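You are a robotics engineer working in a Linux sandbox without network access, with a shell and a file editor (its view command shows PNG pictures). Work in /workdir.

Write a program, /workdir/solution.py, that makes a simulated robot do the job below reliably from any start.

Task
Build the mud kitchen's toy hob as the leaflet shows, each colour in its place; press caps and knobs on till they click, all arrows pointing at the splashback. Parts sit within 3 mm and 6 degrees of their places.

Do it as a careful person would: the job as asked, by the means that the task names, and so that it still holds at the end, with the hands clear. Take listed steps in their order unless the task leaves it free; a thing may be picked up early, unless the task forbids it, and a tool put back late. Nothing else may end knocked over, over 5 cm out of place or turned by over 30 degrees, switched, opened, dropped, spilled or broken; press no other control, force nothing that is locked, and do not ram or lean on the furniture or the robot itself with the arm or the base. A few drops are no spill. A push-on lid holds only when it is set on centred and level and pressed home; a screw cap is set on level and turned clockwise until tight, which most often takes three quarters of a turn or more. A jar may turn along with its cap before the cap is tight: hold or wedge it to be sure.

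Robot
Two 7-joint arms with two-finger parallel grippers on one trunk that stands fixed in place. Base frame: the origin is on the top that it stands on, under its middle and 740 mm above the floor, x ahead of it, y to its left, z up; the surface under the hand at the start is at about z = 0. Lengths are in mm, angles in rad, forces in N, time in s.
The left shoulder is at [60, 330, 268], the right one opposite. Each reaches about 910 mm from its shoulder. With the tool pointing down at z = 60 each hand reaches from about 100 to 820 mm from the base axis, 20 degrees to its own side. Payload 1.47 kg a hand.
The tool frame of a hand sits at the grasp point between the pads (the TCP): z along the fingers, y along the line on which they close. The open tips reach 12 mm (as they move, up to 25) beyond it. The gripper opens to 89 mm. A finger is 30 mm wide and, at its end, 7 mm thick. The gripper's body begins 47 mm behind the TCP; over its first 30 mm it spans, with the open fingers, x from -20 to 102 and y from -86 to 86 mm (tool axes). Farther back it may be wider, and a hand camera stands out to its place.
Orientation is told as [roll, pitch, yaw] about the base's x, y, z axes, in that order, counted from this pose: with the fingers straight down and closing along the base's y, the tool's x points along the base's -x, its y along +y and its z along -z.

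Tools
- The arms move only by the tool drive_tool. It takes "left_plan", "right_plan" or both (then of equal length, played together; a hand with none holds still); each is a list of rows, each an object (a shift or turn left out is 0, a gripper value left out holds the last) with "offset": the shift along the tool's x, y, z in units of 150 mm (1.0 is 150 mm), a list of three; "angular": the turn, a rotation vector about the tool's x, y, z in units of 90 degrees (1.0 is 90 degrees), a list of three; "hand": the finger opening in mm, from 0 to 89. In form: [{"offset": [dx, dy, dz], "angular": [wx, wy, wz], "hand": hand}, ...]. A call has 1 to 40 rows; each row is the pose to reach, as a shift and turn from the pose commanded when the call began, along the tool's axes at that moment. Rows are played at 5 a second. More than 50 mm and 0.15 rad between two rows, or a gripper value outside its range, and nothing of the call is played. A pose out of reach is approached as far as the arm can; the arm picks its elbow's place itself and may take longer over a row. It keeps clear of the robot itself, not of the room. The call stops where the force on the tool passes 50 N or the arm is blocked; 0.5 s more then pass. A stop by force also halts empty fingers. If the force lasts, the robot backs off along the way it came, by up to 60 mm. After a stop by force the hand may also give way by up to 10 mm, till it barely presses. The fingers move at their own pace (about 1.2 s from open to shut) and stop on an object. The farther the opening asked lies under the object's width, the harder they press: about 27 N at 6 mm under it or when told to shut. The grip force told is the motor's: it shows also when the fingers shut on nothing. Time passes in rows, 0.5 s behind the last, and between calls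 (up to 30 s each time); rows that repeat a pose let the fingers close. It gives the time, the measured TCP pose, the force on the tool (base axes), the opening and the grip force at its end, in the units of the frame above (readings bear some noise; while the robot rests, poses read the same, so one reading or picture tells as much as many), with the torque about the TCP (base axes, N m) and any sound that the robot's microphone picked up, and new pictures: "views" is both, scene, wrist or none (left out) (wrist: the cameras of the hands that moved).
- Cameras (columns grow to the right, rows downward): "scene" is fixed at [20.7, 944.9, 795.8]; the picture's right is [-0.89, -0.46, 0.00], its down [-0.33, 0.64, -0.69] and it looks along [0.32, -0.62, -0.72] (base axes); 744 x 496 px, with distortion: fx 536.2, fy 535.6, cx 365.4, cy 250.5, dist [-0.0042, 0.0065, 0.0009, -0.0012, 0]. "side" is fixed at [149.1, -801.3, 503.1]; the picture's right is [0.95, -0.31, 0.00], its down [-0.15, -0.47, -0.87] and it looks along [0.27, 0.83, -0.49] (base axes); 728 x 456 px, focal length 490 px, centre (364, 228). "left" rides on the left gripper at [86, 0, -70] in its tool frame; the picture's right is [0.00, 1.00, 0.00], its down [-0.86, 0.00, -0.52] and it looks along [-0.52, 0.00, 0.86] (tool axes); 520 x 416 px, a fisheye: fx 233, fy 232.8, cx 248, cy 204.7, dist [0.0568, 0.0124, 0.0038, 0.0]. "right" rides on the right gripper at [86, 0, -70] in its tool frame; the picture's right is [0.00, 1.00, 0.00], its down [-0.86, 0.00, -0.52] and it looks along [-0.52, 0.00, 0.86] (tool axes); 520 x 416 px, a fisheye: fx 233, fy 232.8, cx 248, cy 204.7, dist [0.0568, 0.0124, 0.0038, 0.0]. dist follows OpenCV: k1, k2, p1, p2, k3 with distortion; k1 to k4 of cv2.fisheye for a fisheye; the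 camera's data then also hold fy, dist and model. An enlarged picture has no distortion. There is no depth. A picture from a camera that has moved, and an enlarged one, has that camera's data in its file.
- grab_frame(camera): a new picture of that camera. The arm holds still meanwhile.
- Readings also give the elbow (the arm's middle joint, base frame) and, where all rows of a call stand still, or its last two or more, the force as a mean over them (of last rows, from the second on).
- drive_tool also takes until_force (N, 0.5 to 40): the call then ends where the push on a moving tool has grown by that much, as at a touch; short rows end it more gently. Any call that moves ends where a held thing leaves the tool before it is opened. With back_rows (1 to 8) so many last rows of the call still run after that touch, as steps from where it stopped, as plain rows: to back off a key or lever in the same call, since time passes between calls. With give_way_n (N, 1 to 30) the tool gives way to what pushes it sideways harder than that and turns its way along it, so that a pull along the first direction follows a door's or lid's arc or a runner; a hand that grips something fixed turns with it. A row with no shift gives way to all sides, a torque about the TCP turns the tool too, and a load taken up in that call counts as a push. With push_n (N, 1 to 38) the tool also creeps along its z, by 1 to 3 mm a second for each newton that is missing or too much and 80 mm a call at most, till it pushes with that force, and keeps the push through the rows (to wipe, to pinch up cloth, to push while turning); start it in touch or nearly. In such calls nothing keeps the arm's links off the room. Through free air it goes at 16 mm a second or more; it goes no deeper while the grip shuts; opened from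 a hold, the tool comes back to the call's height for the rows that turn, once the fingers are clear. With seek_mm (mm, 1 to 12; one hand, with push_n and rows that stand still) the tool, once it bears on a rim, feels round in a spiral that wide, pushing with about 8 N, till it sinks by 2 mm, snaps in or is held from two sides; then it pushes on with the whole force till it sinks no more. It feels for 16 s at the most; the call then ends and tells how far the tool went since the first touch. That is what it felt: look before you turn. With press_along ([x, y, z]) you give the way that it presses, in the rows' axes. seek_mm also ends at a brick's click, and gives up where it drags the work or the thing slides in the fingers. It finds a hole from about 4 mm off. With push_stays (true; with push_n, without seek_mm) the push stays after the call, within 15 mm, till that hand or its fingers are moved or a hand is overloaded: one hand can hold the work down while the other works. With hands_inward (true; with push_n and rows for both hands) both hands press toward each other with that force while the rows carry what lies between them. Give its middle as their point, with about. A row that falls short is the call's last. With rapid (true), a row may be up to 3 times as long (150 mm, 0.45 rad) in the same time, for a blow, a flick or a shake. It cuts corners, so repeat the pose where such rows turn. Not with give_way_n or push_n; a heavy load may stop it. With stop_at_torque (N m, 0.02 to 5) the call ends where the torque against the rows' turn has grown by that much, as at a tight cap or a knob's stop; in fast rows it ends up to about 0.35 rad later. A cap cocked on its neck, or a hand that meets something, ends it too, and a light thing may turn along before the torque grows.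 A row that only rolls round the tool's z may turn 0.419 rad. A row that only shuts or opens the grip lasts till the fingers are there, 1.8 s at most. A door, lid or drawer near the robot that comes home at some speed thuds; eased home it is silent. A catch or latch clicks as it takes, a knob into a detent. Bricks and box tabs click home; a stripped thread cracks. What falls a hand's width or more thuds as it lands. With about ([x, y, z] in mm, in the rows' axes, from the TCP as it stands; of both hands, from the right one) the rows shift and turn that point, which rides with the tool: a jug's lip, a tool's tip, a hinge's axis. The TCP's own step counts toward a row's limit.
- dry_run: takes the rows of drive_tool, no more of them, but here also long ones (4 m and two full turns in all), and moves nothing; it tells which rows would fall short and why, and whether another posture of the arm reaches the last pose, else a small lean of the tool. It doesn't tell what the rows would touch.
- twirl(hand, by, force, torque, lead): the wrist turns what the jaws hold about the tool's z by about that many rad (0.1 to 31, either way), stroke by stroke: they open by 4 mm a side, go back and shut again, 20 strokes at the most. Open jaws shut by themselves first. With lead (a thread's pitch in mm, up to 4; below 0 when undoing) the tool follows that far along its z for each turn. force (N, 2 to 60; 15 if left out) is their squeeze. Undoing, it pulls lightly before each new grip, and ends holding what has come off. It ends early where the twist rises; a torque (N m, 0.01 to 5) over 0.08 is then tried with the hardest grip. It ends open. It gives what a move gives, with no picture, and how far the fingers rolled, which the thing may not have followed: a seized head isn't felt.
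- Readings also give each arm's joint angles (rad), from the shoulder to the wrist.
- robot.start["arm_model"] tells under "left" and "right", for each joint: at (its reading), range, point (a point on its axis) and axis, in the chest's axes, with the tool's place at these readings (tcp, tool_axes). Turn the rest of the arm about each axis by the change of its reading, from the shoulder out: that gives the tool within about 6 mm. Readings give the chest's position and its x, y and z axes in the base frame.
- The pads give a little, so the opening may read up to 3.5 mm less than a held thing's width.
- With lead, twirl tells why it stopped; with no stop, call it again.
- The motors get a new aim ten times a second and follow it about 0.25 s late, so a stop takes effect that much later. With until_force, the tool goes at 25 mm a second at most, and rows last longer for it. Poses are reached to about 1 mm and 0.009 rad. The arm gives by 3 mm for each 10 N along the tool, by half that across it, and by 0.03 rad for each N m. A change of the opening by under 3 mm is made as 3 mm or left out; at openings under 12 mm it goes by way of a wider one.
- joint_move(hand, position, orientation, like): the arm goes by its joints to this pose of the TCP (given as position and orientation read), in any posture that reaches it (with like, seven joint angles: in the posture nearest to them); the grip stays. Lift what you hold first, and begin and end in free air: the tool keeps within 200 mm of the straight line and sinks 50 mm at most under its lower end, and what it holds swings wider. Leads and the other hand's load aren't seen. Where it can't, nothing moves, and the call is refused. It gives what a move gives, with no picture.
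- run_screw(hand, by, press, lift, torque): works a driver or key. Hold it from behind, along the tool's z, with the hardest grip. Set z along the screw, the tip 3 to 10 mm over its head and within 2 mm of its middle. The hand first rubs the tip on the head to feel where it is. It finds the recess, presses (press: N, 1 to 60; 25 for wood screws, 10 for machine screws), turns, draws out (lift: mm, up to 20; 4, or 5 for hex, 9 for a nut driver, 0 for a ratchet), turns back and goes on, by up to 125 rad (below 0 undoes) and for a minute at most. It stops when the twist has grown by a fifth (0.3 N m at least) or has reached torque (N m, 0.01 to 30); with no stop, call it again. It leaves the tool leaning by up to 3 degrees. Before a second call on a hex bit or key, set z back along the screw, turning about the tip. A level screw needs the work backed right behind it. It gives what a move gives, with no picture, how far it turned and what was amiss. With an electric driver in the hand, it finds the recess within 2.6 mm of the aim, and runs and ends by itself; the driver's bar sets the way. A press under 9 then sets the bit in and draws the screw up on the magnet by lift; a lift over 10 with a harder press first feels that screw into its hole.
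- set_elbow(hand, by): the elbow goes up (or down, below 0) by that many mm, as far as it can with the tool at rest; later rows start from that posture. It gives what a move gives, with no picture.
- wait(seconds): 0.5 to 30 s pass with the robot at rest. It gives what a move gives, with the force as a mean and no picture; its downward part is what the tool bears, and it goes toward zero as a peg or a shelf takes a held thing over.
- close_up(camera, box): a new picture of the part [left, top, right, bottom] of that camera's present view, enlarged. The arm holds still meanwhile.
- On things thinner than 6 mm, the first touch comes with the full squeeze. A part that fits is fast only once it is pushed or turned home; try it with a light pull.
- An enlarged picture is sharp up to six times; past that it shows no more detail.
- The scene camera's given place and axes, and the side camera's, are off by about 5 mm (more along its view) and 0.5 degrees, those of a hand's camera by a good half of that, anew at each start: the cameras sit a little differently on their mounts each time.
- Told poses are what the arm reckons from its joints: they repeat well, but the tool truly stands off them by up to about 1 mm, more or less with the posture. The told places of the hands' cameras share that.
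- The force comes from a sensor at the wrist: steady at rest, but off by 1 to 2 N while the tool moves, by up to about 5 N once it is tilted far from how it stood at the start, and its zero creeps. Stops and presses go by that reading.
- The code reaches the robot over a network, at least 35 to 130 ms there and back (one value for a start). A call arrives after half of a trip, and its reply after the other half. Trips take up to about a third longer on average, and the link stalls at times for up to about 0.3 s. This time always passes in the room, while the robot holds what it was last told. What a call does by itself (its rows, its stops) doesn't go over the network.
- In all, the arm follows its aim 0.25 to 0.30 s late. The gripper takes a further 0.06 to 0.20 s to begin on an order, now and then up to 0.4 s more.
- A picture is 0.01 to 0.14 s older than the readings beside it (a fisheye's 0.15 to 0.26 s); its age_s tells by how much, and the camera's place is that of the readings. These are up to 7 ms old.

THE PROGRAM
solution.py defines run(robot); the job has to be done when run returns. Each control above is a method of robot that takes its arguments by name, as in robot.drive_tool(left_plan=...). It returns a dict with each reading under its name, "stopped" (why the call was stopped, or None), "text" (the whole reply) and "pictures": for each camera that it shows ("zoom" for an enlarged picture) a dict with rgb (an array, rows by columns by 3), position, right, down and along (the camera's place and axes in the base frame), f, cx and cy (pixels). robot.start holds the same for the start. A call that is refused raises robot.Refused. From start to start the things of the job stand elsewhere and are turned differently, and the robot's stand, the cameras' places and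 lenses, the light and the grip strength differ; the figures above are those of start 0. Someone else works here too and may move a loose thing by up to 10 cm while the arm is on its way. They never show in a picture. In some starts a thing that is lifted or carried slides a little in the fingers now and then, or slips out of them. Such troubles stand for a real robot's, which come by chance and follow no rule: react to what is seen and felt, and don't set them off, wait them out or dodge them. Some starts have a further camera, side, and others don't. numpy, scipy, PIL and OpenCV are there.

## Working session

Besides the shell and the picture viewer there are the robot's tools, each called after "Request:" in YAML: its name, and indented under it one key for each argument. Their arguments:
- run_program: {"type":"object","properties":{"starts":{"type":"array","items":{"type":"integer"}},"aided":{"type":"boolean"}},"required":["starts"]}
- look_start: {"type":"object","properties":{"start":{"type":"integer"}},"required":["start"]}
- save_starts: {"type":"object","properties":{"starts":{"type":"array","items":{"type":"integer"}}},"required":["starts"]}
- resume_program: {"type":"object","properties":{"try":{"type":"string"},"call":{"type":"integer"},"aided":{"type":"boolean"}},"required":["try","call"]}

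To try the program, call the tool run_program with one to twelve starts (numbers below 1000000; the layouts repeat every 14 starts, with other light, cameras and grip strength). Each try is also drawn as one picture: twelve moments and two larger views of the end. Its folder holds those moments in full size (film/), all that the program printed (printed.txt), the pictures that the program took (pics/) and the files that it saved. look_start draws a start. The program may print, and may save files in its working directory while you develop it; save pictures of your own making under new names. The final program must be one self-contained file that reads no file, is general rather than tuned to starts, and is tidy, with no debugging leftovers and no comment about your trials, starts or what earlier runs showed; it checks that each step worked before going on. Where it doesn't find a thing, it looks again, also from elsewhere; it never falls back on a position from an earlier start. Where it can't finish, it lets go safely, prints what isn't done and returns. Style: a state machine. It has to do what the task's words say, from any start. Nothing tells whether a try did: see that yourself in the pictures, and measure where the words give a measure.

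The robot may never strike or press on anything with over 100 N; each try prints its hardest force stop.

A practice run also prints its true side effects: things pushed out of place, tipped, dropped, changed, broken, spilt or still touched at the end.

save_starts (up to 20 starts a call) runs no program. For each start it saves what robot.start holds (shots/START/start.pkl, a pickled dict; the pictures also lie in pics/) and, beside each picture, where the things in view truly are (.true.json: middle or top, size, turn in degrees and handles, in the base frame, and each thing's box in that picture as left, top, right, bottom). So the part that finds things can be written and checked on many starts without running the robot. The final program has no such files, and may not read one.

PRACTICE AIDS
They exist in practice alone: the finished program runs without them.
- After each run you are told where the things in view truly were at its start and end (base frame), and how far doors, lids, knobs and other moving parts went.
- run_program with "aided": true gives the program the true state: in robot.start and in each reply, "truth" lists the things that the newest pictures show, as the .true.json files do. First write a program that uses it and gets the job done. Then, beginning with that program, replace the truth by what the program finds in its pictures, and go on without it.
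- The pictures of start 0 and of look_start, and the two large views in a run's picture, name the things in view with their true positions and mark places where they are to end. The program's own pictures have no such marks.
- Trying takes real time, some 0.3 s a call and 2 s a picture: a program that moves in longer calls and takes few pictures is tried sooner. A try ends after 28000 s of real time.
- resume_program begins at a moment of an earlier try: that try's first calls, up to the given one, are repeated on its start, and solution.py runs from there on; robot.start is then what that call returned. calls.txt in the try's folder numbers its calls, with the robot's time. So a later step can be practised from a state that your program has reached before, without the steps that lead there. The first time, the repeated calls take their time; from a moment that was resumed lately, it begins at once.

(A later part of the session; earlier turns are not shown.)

Request:
run_program:
  starts: [147,148,149,150,151,152,153]
  aided: true

```text
start 147: the program crashed; ended at 33 s after 28 calls; force stops 0; side effects: none; picture: runs/009_start147/film.png
truly, at the start (base frame, mm): toy hob board middle [410.0, -260.0, 33.0], turned -87.0 degrees; red burner ring middle [507.0, -489.0, 7.0], turned -91.0 degrees; blue burner ring middle [196.0, -214.0, 7.0], turned 177.0 degrees; yellow burner ring middle [512.0, -32.0, 7.0], turned -95.0 degrees; green burner ring middle [374.0, -486.0, 7.0], turned -75.0 degrees; black pan support middle [445.0, 85.0, 24.0], turned -94.0 degrees; black pan support middle [482.0, -601.0, 24.0], turned -85.0 degrees; white knob panel middle [473.0, 190.0, 6.0], turned 180.0 degrees; red knob collar middle [148.0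, -557.0, 4.0], turned 77.0 degrees; blue knob collar middle [281.0, 215.0, 4.0], turned 129.0 degrees; yellow knob collar middle [251.0, 142.0, 4.0], turned 89.0 degrees; green knob collar middle [151.0, -407.0, 4.0], turned -168.0 degrees; teal splashback middle [464.0, -707.0, 41.0], turned -4.0 degrees; black burner cap middle [109.0, -105.0, 7.0], turned 37.0 degrees; black burner cap middle [136.0, -468.0, 7.0], turned 93.0 degrees; black burner cap middle [226.0, -475.0, 7.0], turned -116.0 degrees
truly, at the end (base frame, mm): toy hob board middle [410.0, -260.0, 33.0], turned -87.0 degrees; red burner ring middle [507.0, -489.0, 7.0], turned -91.0 degrees; blue burner ring middle [196.0, -214.0, 7.0], turned 177.0 degrees; yellow burner ring middle [512.0, -32.0, 7.0], turned -95.0 degrees; green burner ring middle [374.0, -486.0, 7.0], turned -75.0 degrees; black pan support middle [445.0, 85.0, 24.0], turned -94.0 degrees; black pan support middle [482.0, -601.0, 24.0], turned -85.0 degrees; white knob panel middle [473.0, 190.0, 6.0], turned 180.0 degrees; red knob collar middle [148.0, -557.0, 4.0], turned 77.0 degrees; blue knob collar middle [281.0, 215.0, 4.0], turned 129.0 degrees; yellow knob collar middle [251.0, 142.0, 4.0], turned 89.0 degrees; green knob collar middle [151.0, -407.0, 4.0], turned -168.0 degrees; teal splashback middle [464.0, -707.0, 41.0], turned -4.0 degrees; black burner cap middle [109.0, -105.0, 7.0], turned 37.0 degrees; black burner cap middle [136.0, -468.0, 7.0], turned 93.0 degrees; black burner cap middle [226.0, -475.0, 7.0], turned -116.0 degrees
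Traceback (most recent call last):
  File "solution.py", line 268, in run
    a.go(tool_pose(a.spot(rad(100)*s,320,300),rad(100)*s))
    ~~~~^^^^^^^^^^^^^^^^^^^^^^^^^^^^^^^^^^^^^^^^^^^^^^^^^^
  File "solution.py", line 224, in go
    return self.follow(self.route(self.aim, pose), gap, hold, **options)
           ~~~~~~~~~~~^^^^^^^^^^^^^^^^^^^^^^^^^^^^^^^^^^^^^^^^^^^^^^^^^^
  File "solution.py", line 215, in follow
    self.reading = self.robot.drive_tool(**{self.side + "_plan": self.rows(part, gap)}, **options)
                   ~~~~~~~~~~~~~~~~~~~~~^^^^^^^^^^^^^^^^^^^^^^^^^^^^^^^^^^^^^^^^^^^^^^^^^^^^^^^^^^
Refused: row 1 steps farther than a row can; nothing moved

start 148: the program crashed; ended at 71 s after 50 calls; force stops 0; side effects: none; picture: runs/009_start148/film.png
truly, at the start (base frame, mm): toy hob board middle [421.0, 233.0, 33.0], turned -92.0 degrees; red burner ring middle [496.0, 21.0, 7.0], turned -2.0 degrees; blue burner ring middle [425.0, 465.0, 7.0], turned -8.0 degrees; yellow burner ring middle [568.0, 462.0, 7.0], turned 13.0 degrees; green burner ring middle [401.0, 19.0, 7.0], turned -85.0 degrees; black pan support middle [500.0, 585.0, 24.0], turned -91.0 degrees; black pan support middle [450.0, -85.0, 24.0], turned -89.0 degrees; white knob panel middle [436.0, 723.0, 6.0], turned -168.0 degrees; red knob collar middle [202.0, 141.0, 4.0], turned 148.0 degrees; blue knob collar middle [91.0, 608.0, 4.0], turned 42.0 degrees; yellow knob collar middle [207.0, 320.0, 4.0], turned -2.0 degrees; green knob collar middle [234.0, -165.0, 4.0], turned 9.0 degrees; teal splashback middle [499.0, -192.0, 41.0], turned -3.0 degrees; black burner cap middle [104.0, 438.0, 7.0], turned 112.0 degrees; black burner cap middle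 [263.0, 3.0, 7.0], turned 68.0 degrees; black burner cap middle [331.0, 11.0, 7.0], turned 80.0 degrees
truly, at the end (base frame, mm): toy hob board middle [421.0, 233.0, 33.0], turned -92.0 degrees; red burner ring middle [496.0, 21.0, 7.0], turned -2.0 degrees; blue burner ring middle [425.0, 465.0, 7.0], turned -8.0 degrees; yellow burner ring middle [568.0, 462.0, 7.0], turned 13.0 degrees; green burner ring middle [401.0, 19.0, 7.0], turned -85.0 degrees; black pan support middle [500.0, 585.0, 24.0], turned -91.0 degrees; black pan support middle [450.0, -85.0, 24.0], turned -89.0 degrees; white knob panel middle [436.0, 723.0, 6.0], turned -168.0 degrees; red knob collar middle [202.0, 141.0, 4.0], turned 148.0 degrees; blue knob collar middle [91.0, 608.0, 4.0], turned 42.0 degrees; yellow knob collar middle [207.0, 320.0, 4.0], turned -2.0 degrees; green knob collar middle [234.0, -165.0, 4.0], turned 9.0 degrees; teal splashback middle [499.0, -192.0, 41.0], turned -3.0 degrees; black burner cap middle [104.0, 438.0, 7.0], turned 112.0 degrees; black burner cap middle [263.0, 3.0, 7.0], turned 68.0 degrees; black burner cap middle [331.0, 11.0, 7.0], turned 80.0 degrees
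Traceback (most recent call last):
  File "solution.py", line 268, in run
    a.go(tool_pose(a.spot(rad(100)*s,320,300),rad(100)*s))
    ~~~~^^^^^^^^^^^^^^^^^^^^^^^^^^^^^^^^^^^^^^^^^^^^^^^^^^
  File "solution.py", line 224, in go
    return self.follow(self.route(self.aim, pose), gap, hold, **options)
           ~~~~~~~~~~~^^^^^^^^^^^^^^^^^^^^^^^^^^^^^^^^^^^^^^^^^^^^^^^^^^
  File "solution.py", line 215, in follow
    self.reading = self.robot.drive_tool(**{self.side + "_plan": self.rows(part, gap)}, **options)
                   ~~~~~~~~~~~~~~~~~~~~~^^^^^^^^^^^^^^^^^^^^^^^^^^^^^^^^^^^^^^^^^^^^^^^^^^^^^^^^^^
Refused: row 1 steps farther than a row can; nothing moved

start 149: the program crashed; ended at 36 s after 28 calls; force stops 0; side effects: none; picture: runs/009_start149/film.png
truly, at the start (base frame, mm): toy hob board middle [372.0, 56.0, 33.0], turned -90.0 degrees; red burner ring middle [476.0, -163.0, 7.0], turned -93.0 degrees; blue burner ring middle [420.0, 287.0, 7.0], turned -110.0 degrees; yellow burner ring middle [532.0, 286.0, 7.0], turned -85.0 degrees; green burner ring middle [364.0, -164.0, 7.0], turned 146.0 degrees; black pan support middle [498.0, 399.0, 24.0], turned -91.0 degrees; black pan support middle [539.0, -287.0, 24.0], turned -92.0 degrees; white knob panel middle [328.0, 534.0, 6.0], turned -11.0 degrees; red knob collar middle [451.0, -509.0, 4.0], turned 113.0 degrees; blue knob collar middle [183.0, 170.0, 4.0], turned 60.0 degrees; yellow knob collar middle [106.0, 196.0, 4.0], turned -91.0 degrees; green knob collar middle [181.0, -356.0, 4.0], turned 147.0 degrees; teal splashback middle [380.0, -402.0, 41.0], turned 2.0 degrees; black burner cap middle [243.0, 264.0, 7.0], turned -101.0 degrees; black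 burner cap middle [146.0, -106.0, 7.0], turned 25.0 degrees; black burner cap middle [285.0, -165.0, 7.0], turned 175.0 degrees
truly, at the end (base frame, mm): toy hob board middle [372.0, 56.0, 33.0], turned -90.0 degrees; red burner ring middle [476.0, -163.0, 7.0], turned -93.0 degrees; blue burner ring middle [420.0, 287.0, 7.0], turned -110.0 degrees; yellow burner ring middle [532.0, 286.0, 7.0], turned -85.0 degrees; green burner ring middle [364.0, -164.0, 7.0], turned 146.0 degrees; black pan support middle [498.0, 399.0, 24.0], turned -91.0 degrees; black pan support middle [539.0, -287.0, 24.0], turned -92.0 degrees; white knob panel middle [328.0, 534.0, 6.0], turned -11.0 degrees; red knob collar middle [451.0, -509.0, 4.0], turned 113.0 degrees; blue knob collar middle [183.0, 170.0, 4.0], turned 60.0 degrees; yellow knob collar middle [106.0, 196.0, 4.0], turned -91.0 degrees; green knob collar middle [181.0, -356.0, 4.0], turned 147.0 degrees; teal splashback middle [380.0, -402.0, 41.0], turned 2.0 degrees; black burner cap middle [243.0, 264.0, 7.0], turned -101.0 degrees; black burner cap middle [146.0, -106.0, 7.0], turned 25.0 degrees; black burner cap middle [285.0, -165.0, 7.0], turned 175.0 degrees
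Traceback (most recent call last):
  File "solution.py", line 268, in run
    a.go(tool_pose(a.spot(rad(100)*s,320,300),rad(100)*s))
    ~~~~^^^^^^^^^^^^^^^^^^^^^^^^^^^^^^^^^^^^^^^^^^^^^^^^^^
  File "solution.py", line 224, in go
    return self.follow(self.route(self.aim, pose), gap, hold, **options)
           ~~~~~~~~~~~^^^^^^^^^^^^^^^^^^^^^^^^^^^^^^^^^^^^^^^^^^^^^^^^^^
  File "solution.py", line 215, in follow
    self.reading = self.robot.drive_tool(**{self.side + "_plan": self.rows(part, gap)}, **options)
                   ~~~~~~~~~~~~~~~~~~~~~^^^^^^^^^^^^^^^^^^^^^^^^^^^^^^^^^^^^^^^^^^^^^^^^^^^^^^^^^^
Refused: row 1 steps farther than a row can; nothing moved

start 150: the program crashed; ended at 75 s after 50 calls; force stops 0; side effects: none; picture: runs/009_start150/film.png
truly, at the start (base frame, mm): toy hob board middle [385.0, 200.0, 33.0], turned -90.0 degrees; red burner ring middle [531.0, -13.0, 7.0], turned -31.0 degrees; blue burner ring middle [469.0, 402.0, 7.0], turned -84.0 degrees; yellow burner ring middle [559.0, 411.0, 7.0], turned -76.0 degrees; green burner ring middle [414.0, -17.0, 7.0], turned -91.0 degrees; black pan support middle [489.0, 539.0, 24.0], turned -89.0 degrees; black pan support middle [470.0, -126.0, 24.0], turned -89.0 degrees; white knob panel middle [363.0, 656.0, 6.0], turned 3.0 degrees; red knob collar middle [170.0, -202.0, 4.0], turned -131.0 degrees; blue knob collar middle [299.0, 748.0, 4.0], turned 156.0 degrees; yellow knob collar middle [73.0, 233.0, 4.0], turned 178.0 degrees; green knob collar middle [249.0, -86.0, 4.0], turned -108.0 degrees; teal splashback middle [396.0, -234.0, 41.0], turned 0.0 degrees; black burner cap middle [144.0, 414.0, 7.0], turned -76.0 degrees; black burner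 cap middle [87.0, 75.0, 7.0], turned 130.0 degrees; black burner cap middle [338.0, -17.0, 7.0], turned -69.0 degrees
truly, at the end (base frame, mm): toy hob board middle [385.0, 200.0, 33.0], turned -90.0 degrees; red burner ring middle [531.0, -13.0, 7.0], turned -31.0 degrees; blue burner ring middle [469.0, 402.0, 7.0], turned -84.0 degrees; yellow burner ring middle [559.0, 411.0, 7.0], turned -76.0 degrees; green burner ring middle [414.0, -17.0, 7.0], turned -91.0 degrees; black pan support middle [489.0, 539.0, 24.0], turned -89.0 degrees; black pan support middle [470.0, -126.0, 24.0], turned -89.0 degrees; white knob panel middle [363.0, 656.0, 6.0], turned 3.0 degrees; red knob collar middle [170.0, -202.0, 4.0], turned -131.0 degrees; blue knob collar middle [299.0, 748.0, 4.0], turned 156.0 degrees; yellow knob collar middle [73.0, 233.0, 4.0], turned 178.0 degrees; green knob collar middle [249.0, -86.0, 4.0], turned -108.0 degrees; teal splashback middle [396.0, -234.0, 41.0], turned 0.0 degrees; black burner cap middle [144.0, 414.0, 7.0], turned -76.0 degrees; black burner cap middle [87.0, 75.0, 7.0], turned 130.0 degrees; black burner cap middle [338.0, -17.0, 7.0], turned -69.0 degrees
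Traceback (most recent call last):
  File "solution.py", line 268, in run
    a.go(tool_pose(a.spot(rad(100)*s,320,300),rad(100)*s))
    ~~~~^^^^^^^^^^^^^^^^^^^^^^^^^^^^^^^^^^^^^^^^^^^^^^^^^^
  File "solution.py", line 224, in go
    return self.follow(self.route(self.aim, pose), gap, hold, **options)
           ~~~~~~~~~~~^^^^^^^^^^^^^^^^^^^^^^^^^^^^^^^^^^^^^^^^^^^^^^^^^^
  File "solution.py", line 215, in follow
    self.reading = self.robot.drive_tool(**{self.side + "_plan": self.rows(part, gap)}, **options)
                   ~~~~~~~~~~~~~~~~~~~~~^^^^^^^^^^^^^^^^^^^^^^^^^^^^^^^^^^^^^^^^^^^^^^^^^^^^^^^^^^
Refused: row 1 steps farther than a row can; nothing moved

start 151: the program crashed; ended at 75 s after 50 calls; force stops 0; side effects: none; picture: runs/009_start151/film.png
truly, at the start (base frame, mm): toy hob board middle [399.0, 241.0, 33.0], turned -92.0 degrees; red burner ring middle [522.0, 17.0, 7.0], turned -104.0 degrees; blue burner ring middle [408.0, 476.0, 7.0], turned -87.0 degrees; yellow burner ring middle [583.0, 459.0, 7.0], turned -78.0 degrees; green burner ring middle [424.0, 20.0, 7.0], turned 133.0 degrees; black pan support middle [496.0, 585.0, 24.0], turned -84.0 degrees; black pan support middle [474.0, -100.0, 24.0], turned -91.0 degrees; white knob panel middle [447.0, 715.0, 6.0], turned -175.0 degrees; red knob collar middle [282.0, -310.0, 4.0], turned 126.0 degrees; blue knob collar middle [271.0, 620.0, 4.0], turned -41.0 degrees; yellow knob collar middle [99.0, 579.0, 4.0], turned -135.0 degrees; green knob collar middle [53.0, 100.0, 4.0], turned -144.0 degrees; teal splashback middle [324.0, -204.0, 41.0], turned -10.0 degrees; black burner cap middle [168.0, 409.0, 7.0], turned -93.0 degrees; black burner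 cap middle [149.0, 128.0, 7.0], turned 46.0 degrees; black burner cap middle [332.0, 40.0, 7.0], turned -96.0 degrees
truly, at the end (base frame, mm): toy hob board middle [399.0, 241.0, 33.0], turned -92.0 degrees; red burner ring middle [522.0, 17.0, 7.0], turned -104.0 degrees; blue burner ring middle [408.0, 476.0, 7.0], turned -87.0 degrees; yellow burner ring middle [583.0, 459.0, 7.0], turned -78.0 degrees; green burner ring middle [424.0, 20.0, 7.0], turned 133.0 degrees; black pan support middle [496.0, 585.0, 24.0], turned -84.0 degrees; black pan support middle [474.0, -100.0, 24.0], turned -91.0 degrees; white knob panel middle [447.0, 715.0, 6.0], turned -175.0 degrees; red knob collar middle [282.0, -310.0, 4.0], turned 126.0 degrees; blue knob collar middle [271.0, 620.0, 4.0], turned -41.0 degrees; yellow knob collar middle [99.0, 579.0, 4.0], turned -135.0 degrees; green knob collar middle [53.0, 100.0, 4.0], turned -144.0 degrees; teal splashback middle [324.0, -204.0, 41.0], turned -10.0 degrees; black burner cap middle [168.0, 409.0, 7.0], turned -93.0 degrees; black burner cap middle [149.0, 128.0, 7.0], turned 46.0 degrees; black burner cap middle [332.0, 40.0, 7.0], turned -96.0 degrees
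Traceback (most recent call last):
  File "solution.py", line 268, in run
    a.go(tool_pose(a.spot(rad(100)*s,320,300),rad(100)*s))
    ~~~~^^^^^^^^^^^^^^^^^^^^^^^^^^^^^^^^^^^^^^^^^^^^^^^^^^
  File "solution.py", line 224, in go
    return self.follow(self.route(self.aim, pose), gap, hold, **options)
           ~~~~~~~~~~~^^^^^^^^^^^^^^^^^^^^^^^^^^^^^^^^^^^^^^^^^^^^^^^^^^
  File "solution.py", line 215, in follow
    self.reading = self.robot.drive_tool(**{self.side + "_plan": self.rows(part, gap)}, **options)
                   ~~~~~~~~~~~~~~~~~~~~~^^^^^^^^^^^^^^^^^^^^^^^^^^^^^^^^^^^^^^^^^^^^^^^^^^^^^^^^^^
Refused: row 1 steps farther than a row can; nothing moved

start 152: the program crashed; ended at 74 s after 50 calls; force stops 0; side effects: none; picture: runs/009_start152/film.png
truly, at the start (base frame, mm): toy hob board middle [411.0, 162.0, 33.0], turned -93.0 degrees; red burner ring middle [512.0, -69.0, 7.0], turned -119.0 degrees; blue burner ring middle [371.0, 400.0, 7.0], turned -102.0 degrees; yellow burner ring middle [510.0, 375.0, 7.0], turned -90.0 degrees; green burner ring middle [419.0, -67.0, 7.0], turned -70.0 degrees; black pan support middle [557.0, 496.0, 24.0], turned -80.0 degrees; black pan support middle [464.0, -188.0, 24.0], turned -89.0 degrees; white knob panel middle [403.0, 649.0, 6.0], turned -11.0 degrees; red knob collar middle [345.0, -366.0, 4.0], turned 33.0 degrees; blue knob collar middle [156.0, 504.0, 4.0], turned 89.0 degrees; yellow knob collar middle [185.0, 294.0, 4.0], turned -92.0 degrees; green knob collar middle [109.0, -110.0, 4.0], turned -175.0 degrees; teal splashback middle [505.0, -288.0, 41.0], turned 2.0 degrees; black burner cap middle [152.0, 406.0, 7.0], turned 122.0 degrees; black burner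 cap middle [73.0, 79.0, 7.0], turned 145.0 degrees; black burner cap middle [333.0, -71.0, 7.0], turned 142.0 degrees
truly, at the end (base frame, mm): toy hob board middle [411.0, 162.0, 33.0], turned -93.0 degrees; red burner ring middle [512.0, -69.0, 7.0], turned -119.0 degrees; blue burner ring middle [371.0, 400.0, 7.0], turned -102.0 degrees; yellow burner ring middle [510.0, 375.0, 7.0], turned -90.0 degrees; green burner ring middle [419.0, -67.0, 7.0], turned -70.0 degrees; black pan support middle [557.0, 496.0, 24.0], turned -80.0 degrees; black pan support middle [464.0, -188.0, 24.0], turned -89.0 degrees; white knob panel middle [403.0, 649.0, 6.0], turned -11.0 degrees; red knob collar middle [345.0, -366.0, 4.0], turned 33.0 degrees; blue knob collar middle [156.0, 504.0, 4.0], turned 89.0 degrees; yellow knob collar middle [185.0, 294.0, 4.0], turned -92.0 degrees; green knob collar middle [109.0, -110.0, 4.0], turned -175.0 degrees; teal splashback middle [505.0, -288.0, 41.0], turned 2.0 degrees; black burner cap middle [152.0, 406.0, 7.0], turned 122.0 degrees; black burner cap middle [73.0, 79.0, 7.0], turned 145.0 degrees; black burner cap middle [333.0, -71.0, 7.0], turned 142.0 degrees
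Traceback (most recent call last):
  File "solution.py", line 268, in run
    a.go(tool_pose(a.spot(rad(100)*s,320,300),rad(100)*s))
    ~~~~^^^^^^^^^^^^^^^^^^^^^^^^^^^^^^^^^^^^^^^^^^^^^^^^^^
  File "solution.py", line 224, in go
    return self.follow(self.route(self.aim, pose), gap, hold, **options)
           ~~~~~~~~~~~^^^^^^^^^^^^^^^^^^^^^^^^^^^^^^^^^^^^^^^^^^^^^^^^^^
  File "solution.py", line 215, in follow
    self.reading = self.robot.drive_tool(**{self.side + "_plan": self.rows(part, gap)}, **options)
                   ~~~~~~~~~~~~~~~~~~~~~^^^^^^^^^^^^^^^^^^^^^^^^^^^^^^^^^^^^^^^^^^^^^^^^^^^^^^^^^^
Refused: row 1 steps farther than a row can; nothing moved

start 153: the program crashed; ended at 73 s after 50 calls; force stops 0; side effects: none; picture: runs/009_start153/film.png
truly, at the start (base frame, mm): toy hob board middle [385.0, 250.0, 33.0], turned -90.0 degrees; red burner ring middle [507.0, 14.0, 7.0], turned -58.0 degrees; blue burner ring middle [377.0, 740.0, 7.0], turned 85.0 degrees; yellow burner ring middle [577.0, 575.0, 7.0], turned 84.0 degrees; green burner ring middle [410.0, 3.0, 7.0], turned -95.0 degrees; black pan support middle [435.0, 569.0, 24.0], turned -89.0 degrees; black pan support middle [439.0, -111.0, 24.0], turned -86.0 degrees; white knob panel middle [181.0, 742.0, 6.0], turned 0.0 degrees; red knob collar middle [95.0, -176.0, 4.0], turned -178.0 degrees; blue knob collar middle [44.0, 516.0, 4.0], turned 154.0 degrees; yellow knob collar middle [158.0, 518.0, 4.0], turned 146.0 degrees; green knob collar middle [176.0, 82.0, 4.0], turned -12.0 degrees; teal splashback middle [469.0, -222.0, 41.0], turned 9.0 degrees; black burner cap middle [172.0, 286.0, 7.0], turned -171.0 degrees; black burner cap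 middle [111.0, -18.0, 7.0], turned -89.0 degrees; black burner cap middle [308.0, 33.0, 7.0], turned -86.0 degrees
truly, at the end (base frame, mm): toy hob board middle [385.0, 250.0, 33.0], turned -90.0 degrees; red burner ring middle [507.0, 14.0, 7.0], turned -58.0 degrees; blue burner ring middle [377.0, 740.0, 7.0], turned 85.0 degrees; yellow burner ring middle [577.0, 575.0, 7.0], turned 84.0 degrees; green burner ring middle [410.0, 3.0, 7.0], turned -95.0 degrees; black pan support middle [435.0, 569.0, 24.0], turned -89.0 degrees; black pan support middle [439.0, -111.0, 24.0], turned -86.0 degrees; white knob panel middle [181.0, 742.0, 6.0], turned 0.0 degrees; red knob collar middle [95.0, -176.0, 4.0], turned -178.0 degrees; blue knob collar middle [44.0, 516.0, 4.0], turned 154.0 degrees; yellow knob collar middle [158.0, 518.0, 4.0], turned 146.0 degrees; green knob collar middle [176.0, 82.0, 4.0], turned -12.0 degrees; teal splashback middle [469.0, -222.0, 41.0], turned 9.0 degrees; black burner cap middle [172.0, 286.0, 7.0], turned -171.0 degrees; black burner cap middle [111.0, -18.0, 7.0], turned -89.0 degrees; black burner cap middle [308.0, 33.0, 7.0], turned -86.0 degrees
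Traceback (most recent call last):
  File "solution.py", line 268, in run
    a.go(tool_pose(a.spot(rad(100)*s,320,300),rad(100)*s))
    ~~~~^^^^^^^^^^^^^^^^^^^^^^^^^^^^^^^^^^^^^^^^^^^^^^^^^^
  File "solution.py", line 224, in go
    return self.follow(self.route(self.aim, pose), gap, hold, **options)
           ~~~~~~~~~~~^^^^^^^^^^^^^^^^^^^^^^^^^^^^^^^^^^^^^^^^^^^^^^^^^^
  File "solution.py", line 215, in follow
    self.reading = self.robot.drive_tool(**{self.side + "_plan": self.rows(part, gap)}, **options)
                   ~~~~~~~~~~~~~~~~~~~~~^^^^^^^^^^^^^^^^^^^^^^^^^^^^^^^^^^^^^^^^^^^^^^^^^^^^^^^^^^
Refused: row 1 steps farther than a row can; nothing moved
```

```bash
cd /workdir; ls; ls dev runs; wc -l dev/*.py
```

```text
dev
mont.py
pics
runs
shots
solution.py
start0
dev:
arm0.py
build.py
e1.py
e2.py
geo.py
kin0.py
metro.py
metro2.py
metro3.py
model.py
track.py
util.py
x0.py

runs:
002_start0
004_start0
005_start0
006_start0
007_start0
008_start140
008_start141
008_start142
008_start143
008_start144
008_start145
008_start146
009_start147
009_start148
009_start149
009_start150
009_start151
009_start152
009_start153
   95 dev/arm0.py
    7 dev/build.py
   38 dev/e1.py
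   21 dev/e2.py
  149 dev/geo.py
   20 dev/kin0.py
   72 dev/metro.py
   27 dev/metro2.py
   26 dev/metro3.py
  118 dev/model.py
  111 dev/track.py
   15 dev/util.py
   38 dev/x0.py
  737 total
```

```bash
cd /workdir; cat dev/geo.py dev/track.py
```

```text
import numpy as np
import cv2
from scipy import ndimage
from scipy.spatial import ConvexHull
from scipy.spatial.transform import Rotation


# ---------------------------------------------------------------- poses

def frame(position=(0, 0, 0), rotvec=(0, 0, 0)):
    pose = np.eye(4)
    pose[:3, :3] = Rotation.from_rotvec(np.array(rotvec, float)).as_matrix()
    pose[:3, 3] = position
    return pose


def flat(x, y, z=0.0, yaw=0.0):
    return frame((x, y, z), (0, 0, yaw))


def inverse(pose):
    return np.linalg.inv(pose)


def carry(pose, points):
    return np.asarray(points, float) @ pose[:3, :3].T + pose[:3, 3]


def yaw_of(pose):
    return np.arctan2(pose[1, 0], pose[0, 0])


def rotvec_of(pose):
    return Rotation.from_matrix(pose[:3, :3]).as_rotvec()


def wrap(angle, period=2 * np.pi):
    return (angle + period / 2) % period - period / 2


def unit(vectors):
    return vectors / np.maximum(np.linalg.norm(vectors, axis=-1, keepdims=True), 1e-9)


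# ---------------------------------------------------------------- shapes

class Solid:
    """A convex piece of one paint. A sunk one (a hole) shows through the face above it."""

    def __init__(self, paint, points, sunk=0.0):
        self.paint, self.points, self.sunk = paint, np.array(points, float), sunk
        hull = ConvexHull(self.points)
        self.planes = np.unique(hull.equations.round(5), axis=0)
        self.middle = self.points.mean(0)
        self.radius = np.linalg.norm(self.points - self.middle, axis=1).max()
        face, corner = np.nonzero(hull.neighbors > np.arange(len(hull.neighbors))[:, None])
        self.edges = hull.simplices[face[:, None], (corner[:, None] + [1, 2]) % 3]
        self.beside = hull.equations[face], hull.equations[hull.neighbors[face, corner]]

    def hit(self, eye, rays):
        """How far each ray runs till it meets the solid."""
        depth = np.full(len(rays), np.inf)
        to_middle = self.middle - eye
        near = np.nonzero(to_middle @ to_middle - (rays @ to_middle) ** 2 < self.radius ** 2)[0]
        if len(near):
            slope = rays[near] @ self.planes[:, :3].T
            slope[np.abs(slope) < 1e-9] = 1e-9
            run = -(self.planes[:, :3] @ eye + self.planes[:, 3]) / slope
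            enter = np.where(slope < 0, run, -np.inf).max(1)
            leave = np.where(slope > 0, run, np.inf).min(1)
            depth[near] = np.where((enter < leave) & (enter > 0), enter - self.sunk, np.inf)
        return depth

    def outline(self, eye, spacing):
        """Points on the contour as seen from eye, with the contour's outward direction."""
        first, second = (planes[:, :3] @ eye + planes[:, 3] > 0 for planes in self.beside)
        ends = self.points[self.edges[first != second]]
        if not len(ends):
            return np.zeros((0, 3)), np.zeros((0, 3)), np.zeros((0, 3))
        along = ends[:, 1] - ends[:, 0]
        seen = np.linalg.norm(unit(ends[:, 1] - eye) - unit(ends[:, 0] - eye), axis=1)
        bounds = np.concatenate([[0], np.cumsum(seen)])
        marks = np.arange(min(spacing, bounds[-1]) / 2, bounds[-1], spacing)
        edge = np.searchsorted(bounds, marks, side="right") - 1
        share = (marks - bounds[edge]) / seen[edge]
        points = ends[edge, 0] + along[edge] * share[:, None]
        self.last = self.edges[first != second][edge], share
        outward = unit(np.cross(along[edge], points - eye))
        outward *= np.sign(np.sum(outward * (points - self.middle), 1))[:, None]
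        return points, unit(along[edge]), outward


def block(paint, xs, ys, zs, sunk=0.0):
    return Solid(paint, [(x, y, z) for x in xs for y in ys for z in zs], sunk)


def turned(paint, profile, x=0.0, y=0.0, sunk=0.0, sides=32):
    """A solid of revolution from (radius, height) pairs."""
    angles = np.arange(sides) * 2 * np.pi / sides
    return Solid(paint, [(x + r * np.cos(a), y + r * np.sin(a), z)
                         for r, z in profile for a in angles], sunk)


# ---------------------------------------------------------------- pictures

class View:
    """A picture with its camera. The camera's frame is right, down, along."""

    def __init__(self, picture, mount=np.eye(4)):
        self.rgb = np.asarray(picture["rgb"], np.float32)
        self.told = np.eye(4)
        axes = np.column_stack([picture[name] for name in ("right", "down", "along")])
        self.told[:3, :3] = Rotation.from_matrix(axes).as_matrix()
        self.told[:3, 3] = picture["position"]
        self.pose = self.told @ mount
        self.focal = np.array([picture["f"], picture.get("fy", picture["f"])])
        self.centre = np.array([picture["cx"], picture["cy"]]) - PIXEL_ORIGIN
        self.fisheye = picture.get("model") == "fisheye"
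        self.dist = picture.get("dist")

    @property
    def eye(self):
        return self.pose[:3, 3]

    def project(self, points, pose=None):
        local = carry(inverse(self.pose if pose is None else pose), points)
        across = np.maximum(np.linalg.norm(local[..., :2], axis=-1), 1e-9)
        angle = np.minimum(np.arctan2(across, local[..., 2]), 1.5)
        if self.fisheye:
            spread = angle * np.polyval([*self.dist[::-1], 1.0], angle ** 2)
        else:
            spread = np.tan(angle)
        return local[..., :2] * (spread / across)[..., None] * self.focal + self.centre

    def holds(self, pixels, margin=1.0):
        size = np.array(self.rgb.shape[1::-1])
        inside = np.all((pixels >= margin) & (pixels <= size - 1 - margin), axis=-1)
        if self.fisheye:
            inside &= np.linalg.norm((pixels - self.centre) / self.focal, axis=-1) < IMAGE_CIRCLE
        return inside

    def colours(self, pixels):
        grid = np.asarray(pixels, np.float32)
        return cv2.remap(self.rgb, grid[..., 0], grid[..., 1], cv2.INTER_LINEAR,
                         borderMode=cv2.BORDER_REPLICATE)


PIXEL_ORIGIN = 0.5
IMAGE_CIRCLE = 1.12
from geo import *  # dev
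# ---------------------------------------------------------------- fitting shapes to pictures

PAINTS = {
    "table": (108, 105, 108), "wood": (200, 168, 130), "copper": (160, 95, 58),
    "steel": (140, 135, 138), "hole": (70, 50, 35), "black": (42, 40, 42),
    "white": (200, 194, 194), "teal": (35, 110, 110), "oak": (140, 95, 60),
    "red": (165, 45, 40), "blue": (40, 70, 140), "yellow": (190, 145, 30),
    "green": (55, 120, 60), "robot": (0, 0, 0),
}
PAINT_INDEX = {name: index for index, name in enumerate(PAINTS)}
PAINT_COLOURS = np.array(list(PAINTS.values()), float)


class Body:
    """Solids that move as one."""

    def __init__(self, solids, pose):
        self.solids, self.pose = solids, pose


def first_hit(bodies, eye, points):
    """Index of the body (-1: none) and of the paint seen in the direction of each point."""
    rays = unit(points - eye)
    depth = np.full(len(rays), np.inf)
    owner = np.full(len(rays), -1)
    paint = np.full(len(rays), PAINT_INDEX["table"])
    for index, body in enumerate(bodies):
        local_eye, local_rays = carry(inverse(body.pose), eye), rays @ body.pose[:3, :3]
        for solid in body.solids:
            run = solid.hit(local_eye, local_rays)
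            nearer = run < depth
            depth[nearer], owner[nearer], paint[nearer] = run[nearer], index, PAINT_INDEX[solid.paint]
    return owner, paint


class Edges:
    """The contour points of a body that a view shows, each paired with an edge in the picture."""

    def __init__(self, view, body, others, reach):
        self.view = view
        eye = carry(inverse(body.pose), view.eye)
        spacing = (3.0 if view.fisheye else 5.0) / view.focal[0]
        pieces = [solid.outline(eye, spacing) for solid in body.solids]
        local, along, outward = (np.concatenate(column) for column in zip(*pieces))
        paint = np.repeat([PAINT_INDEX[solid.paint] for solid in body.solids],
                          [len(piece[0]) for piece in pieces])
        points = carry(body.pose, local)
        along, outward = along @ body.pose[:3, :3].T, outward @ body.pose[:3, :3].T
        pixel_size = np.linalg.norm(points - view.eye, axis=1)[:, None] / view.focal[0]
        nudge = outward * np.maximum(1.5 * pixel_size, 0.6)
        keep = np.nonzero(view.holds(view.project(points), 4))[0]
        owner, shown = first_hit([body, *others, *view.hand], view.eye,
                                 np.concatenate([(points - nudge)[keep], (points + nudge)[keep],
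                                                 (points + 2.5 * nudge)[keep]]))
        inside, outside, farther = shown.reshape(3, -1)
        clear = ((owner[:len(keep)] == 0) & (inside == paint[keep]) & (outside != inside)
                 & (outside == farther) & (outside != PAINT_INDEX["robot"]))
        keep, inside, outside = keep[clear], inside[clear], outside[clear]
        self.keep = keep
        self.local, self.paint, self.pixel_size = local[keep], inside, pixel_size[keep, 0]
        points = points[keep]
        self.pixels = view.project(points)
        tangent = unit(view.project(points + 0.1 * along[keep]) - self.pixels)
        self.normal = tangent[:, ::-1] * [1, -1]
        away = view.project(points + 0.1 * outward[keep]) - self.pixels
        self.normal *= np.sign(np.sum(self.normal * away, 1))[:, None]
        self.offset, self.strength = np.zeros(len(keep)), np.zeros(len(keep))
        if len(keep):
            self.search(tangent, PAINT_COLOURS[outside] - PAINT_COLOURS[inside], reach)

    def search(self, tangent, change, reach):
        """Looks across the contour for the step in colour that its two paints should make."""
        half = 20
        step = np.maximum(reach / self.pixel_size, 2.0) / half
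        across = np.arange(-half, half + 1) * step[:, None]
        width = np.maximum(step, 0.8)[:, None]
        gauge = change - 0.75 * change.mean(1, keepdims=True)
        gauge /= np.sum(gauge * change, 1, keepdims=True)
        response = np.zeros(across.shape)
        for sideways in (-1.2, 0.0, 1.2):
            for sign in (-1, 1):
                pixels = ((self.pixels + sideways * tangent)[:, None]
                          + (across + sign * width)[..., None] * self.normal[:, None])
                response += sign * np.einsum("nsc,nc->ns", self.view.colours(pixels), gauge) / 3
        response = ndimage.gaussian_filter1d(response, 1.0, axis=1)
        nearness = np.exp(-0.5 * (np.arange(-half, half + 1) / half) ** 2)
        peaks = (response[:, 1:-1] >= response[:, :-2]) & (response[:, 1:-1] > response[:, 2:])
        best = np.argmax(np.where(peaks, (response * nearness)[:, 1:-1], -1), axis=1) + 1
        rows = np.arange(len(best))
        before, at, after = (response[rows, best + k] for k in (-1, 0, 1))
        between = np.clip(0.5 * (after - before) / np.maximum(2 * at - before - after, 1e-6), -1, 1)
        self.offset = (best - half + between) * step
        self.strength = np.where(peaks[rows, best - 1], at, 0.0)

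    def misses(self, pose, camera=None):
        """In mm, how far the picture's edges lie outside the contour of the body at pose."""
        moved = self.view.project(carry(pose, self.local), camera) - self.pixels
        return (self.offset - np.sum(moved * self.normal, 1)) * self.pixel_size


def robust_solve(residuals, weights, sigmas, tolerance):
    """Least squares that ignores residuals far beyond tolerance; sigmas hold the answer near 0."""
    base = residuals(np.zeros(len(sigmas)))
    slopes = np.column_stack([(residuals(step) - base) / 0.01 for step in np.diag(sigmas) * 0.01])
    answer = np.zeros(len(sigmas))
    for scale in np.geomspace(4, 1, 8) * tolerance:
        trust = weights / (1 + ((base + slopes @ answer) / scale) ** 2) ** 2
        normal = slopes.T @ (slopes * trust[:, None]) + np.eye(len(sigmas))
        answer = np.linalg.solve(normal, -slopes.T @ (trust * base))
    return answer * sigmas
```

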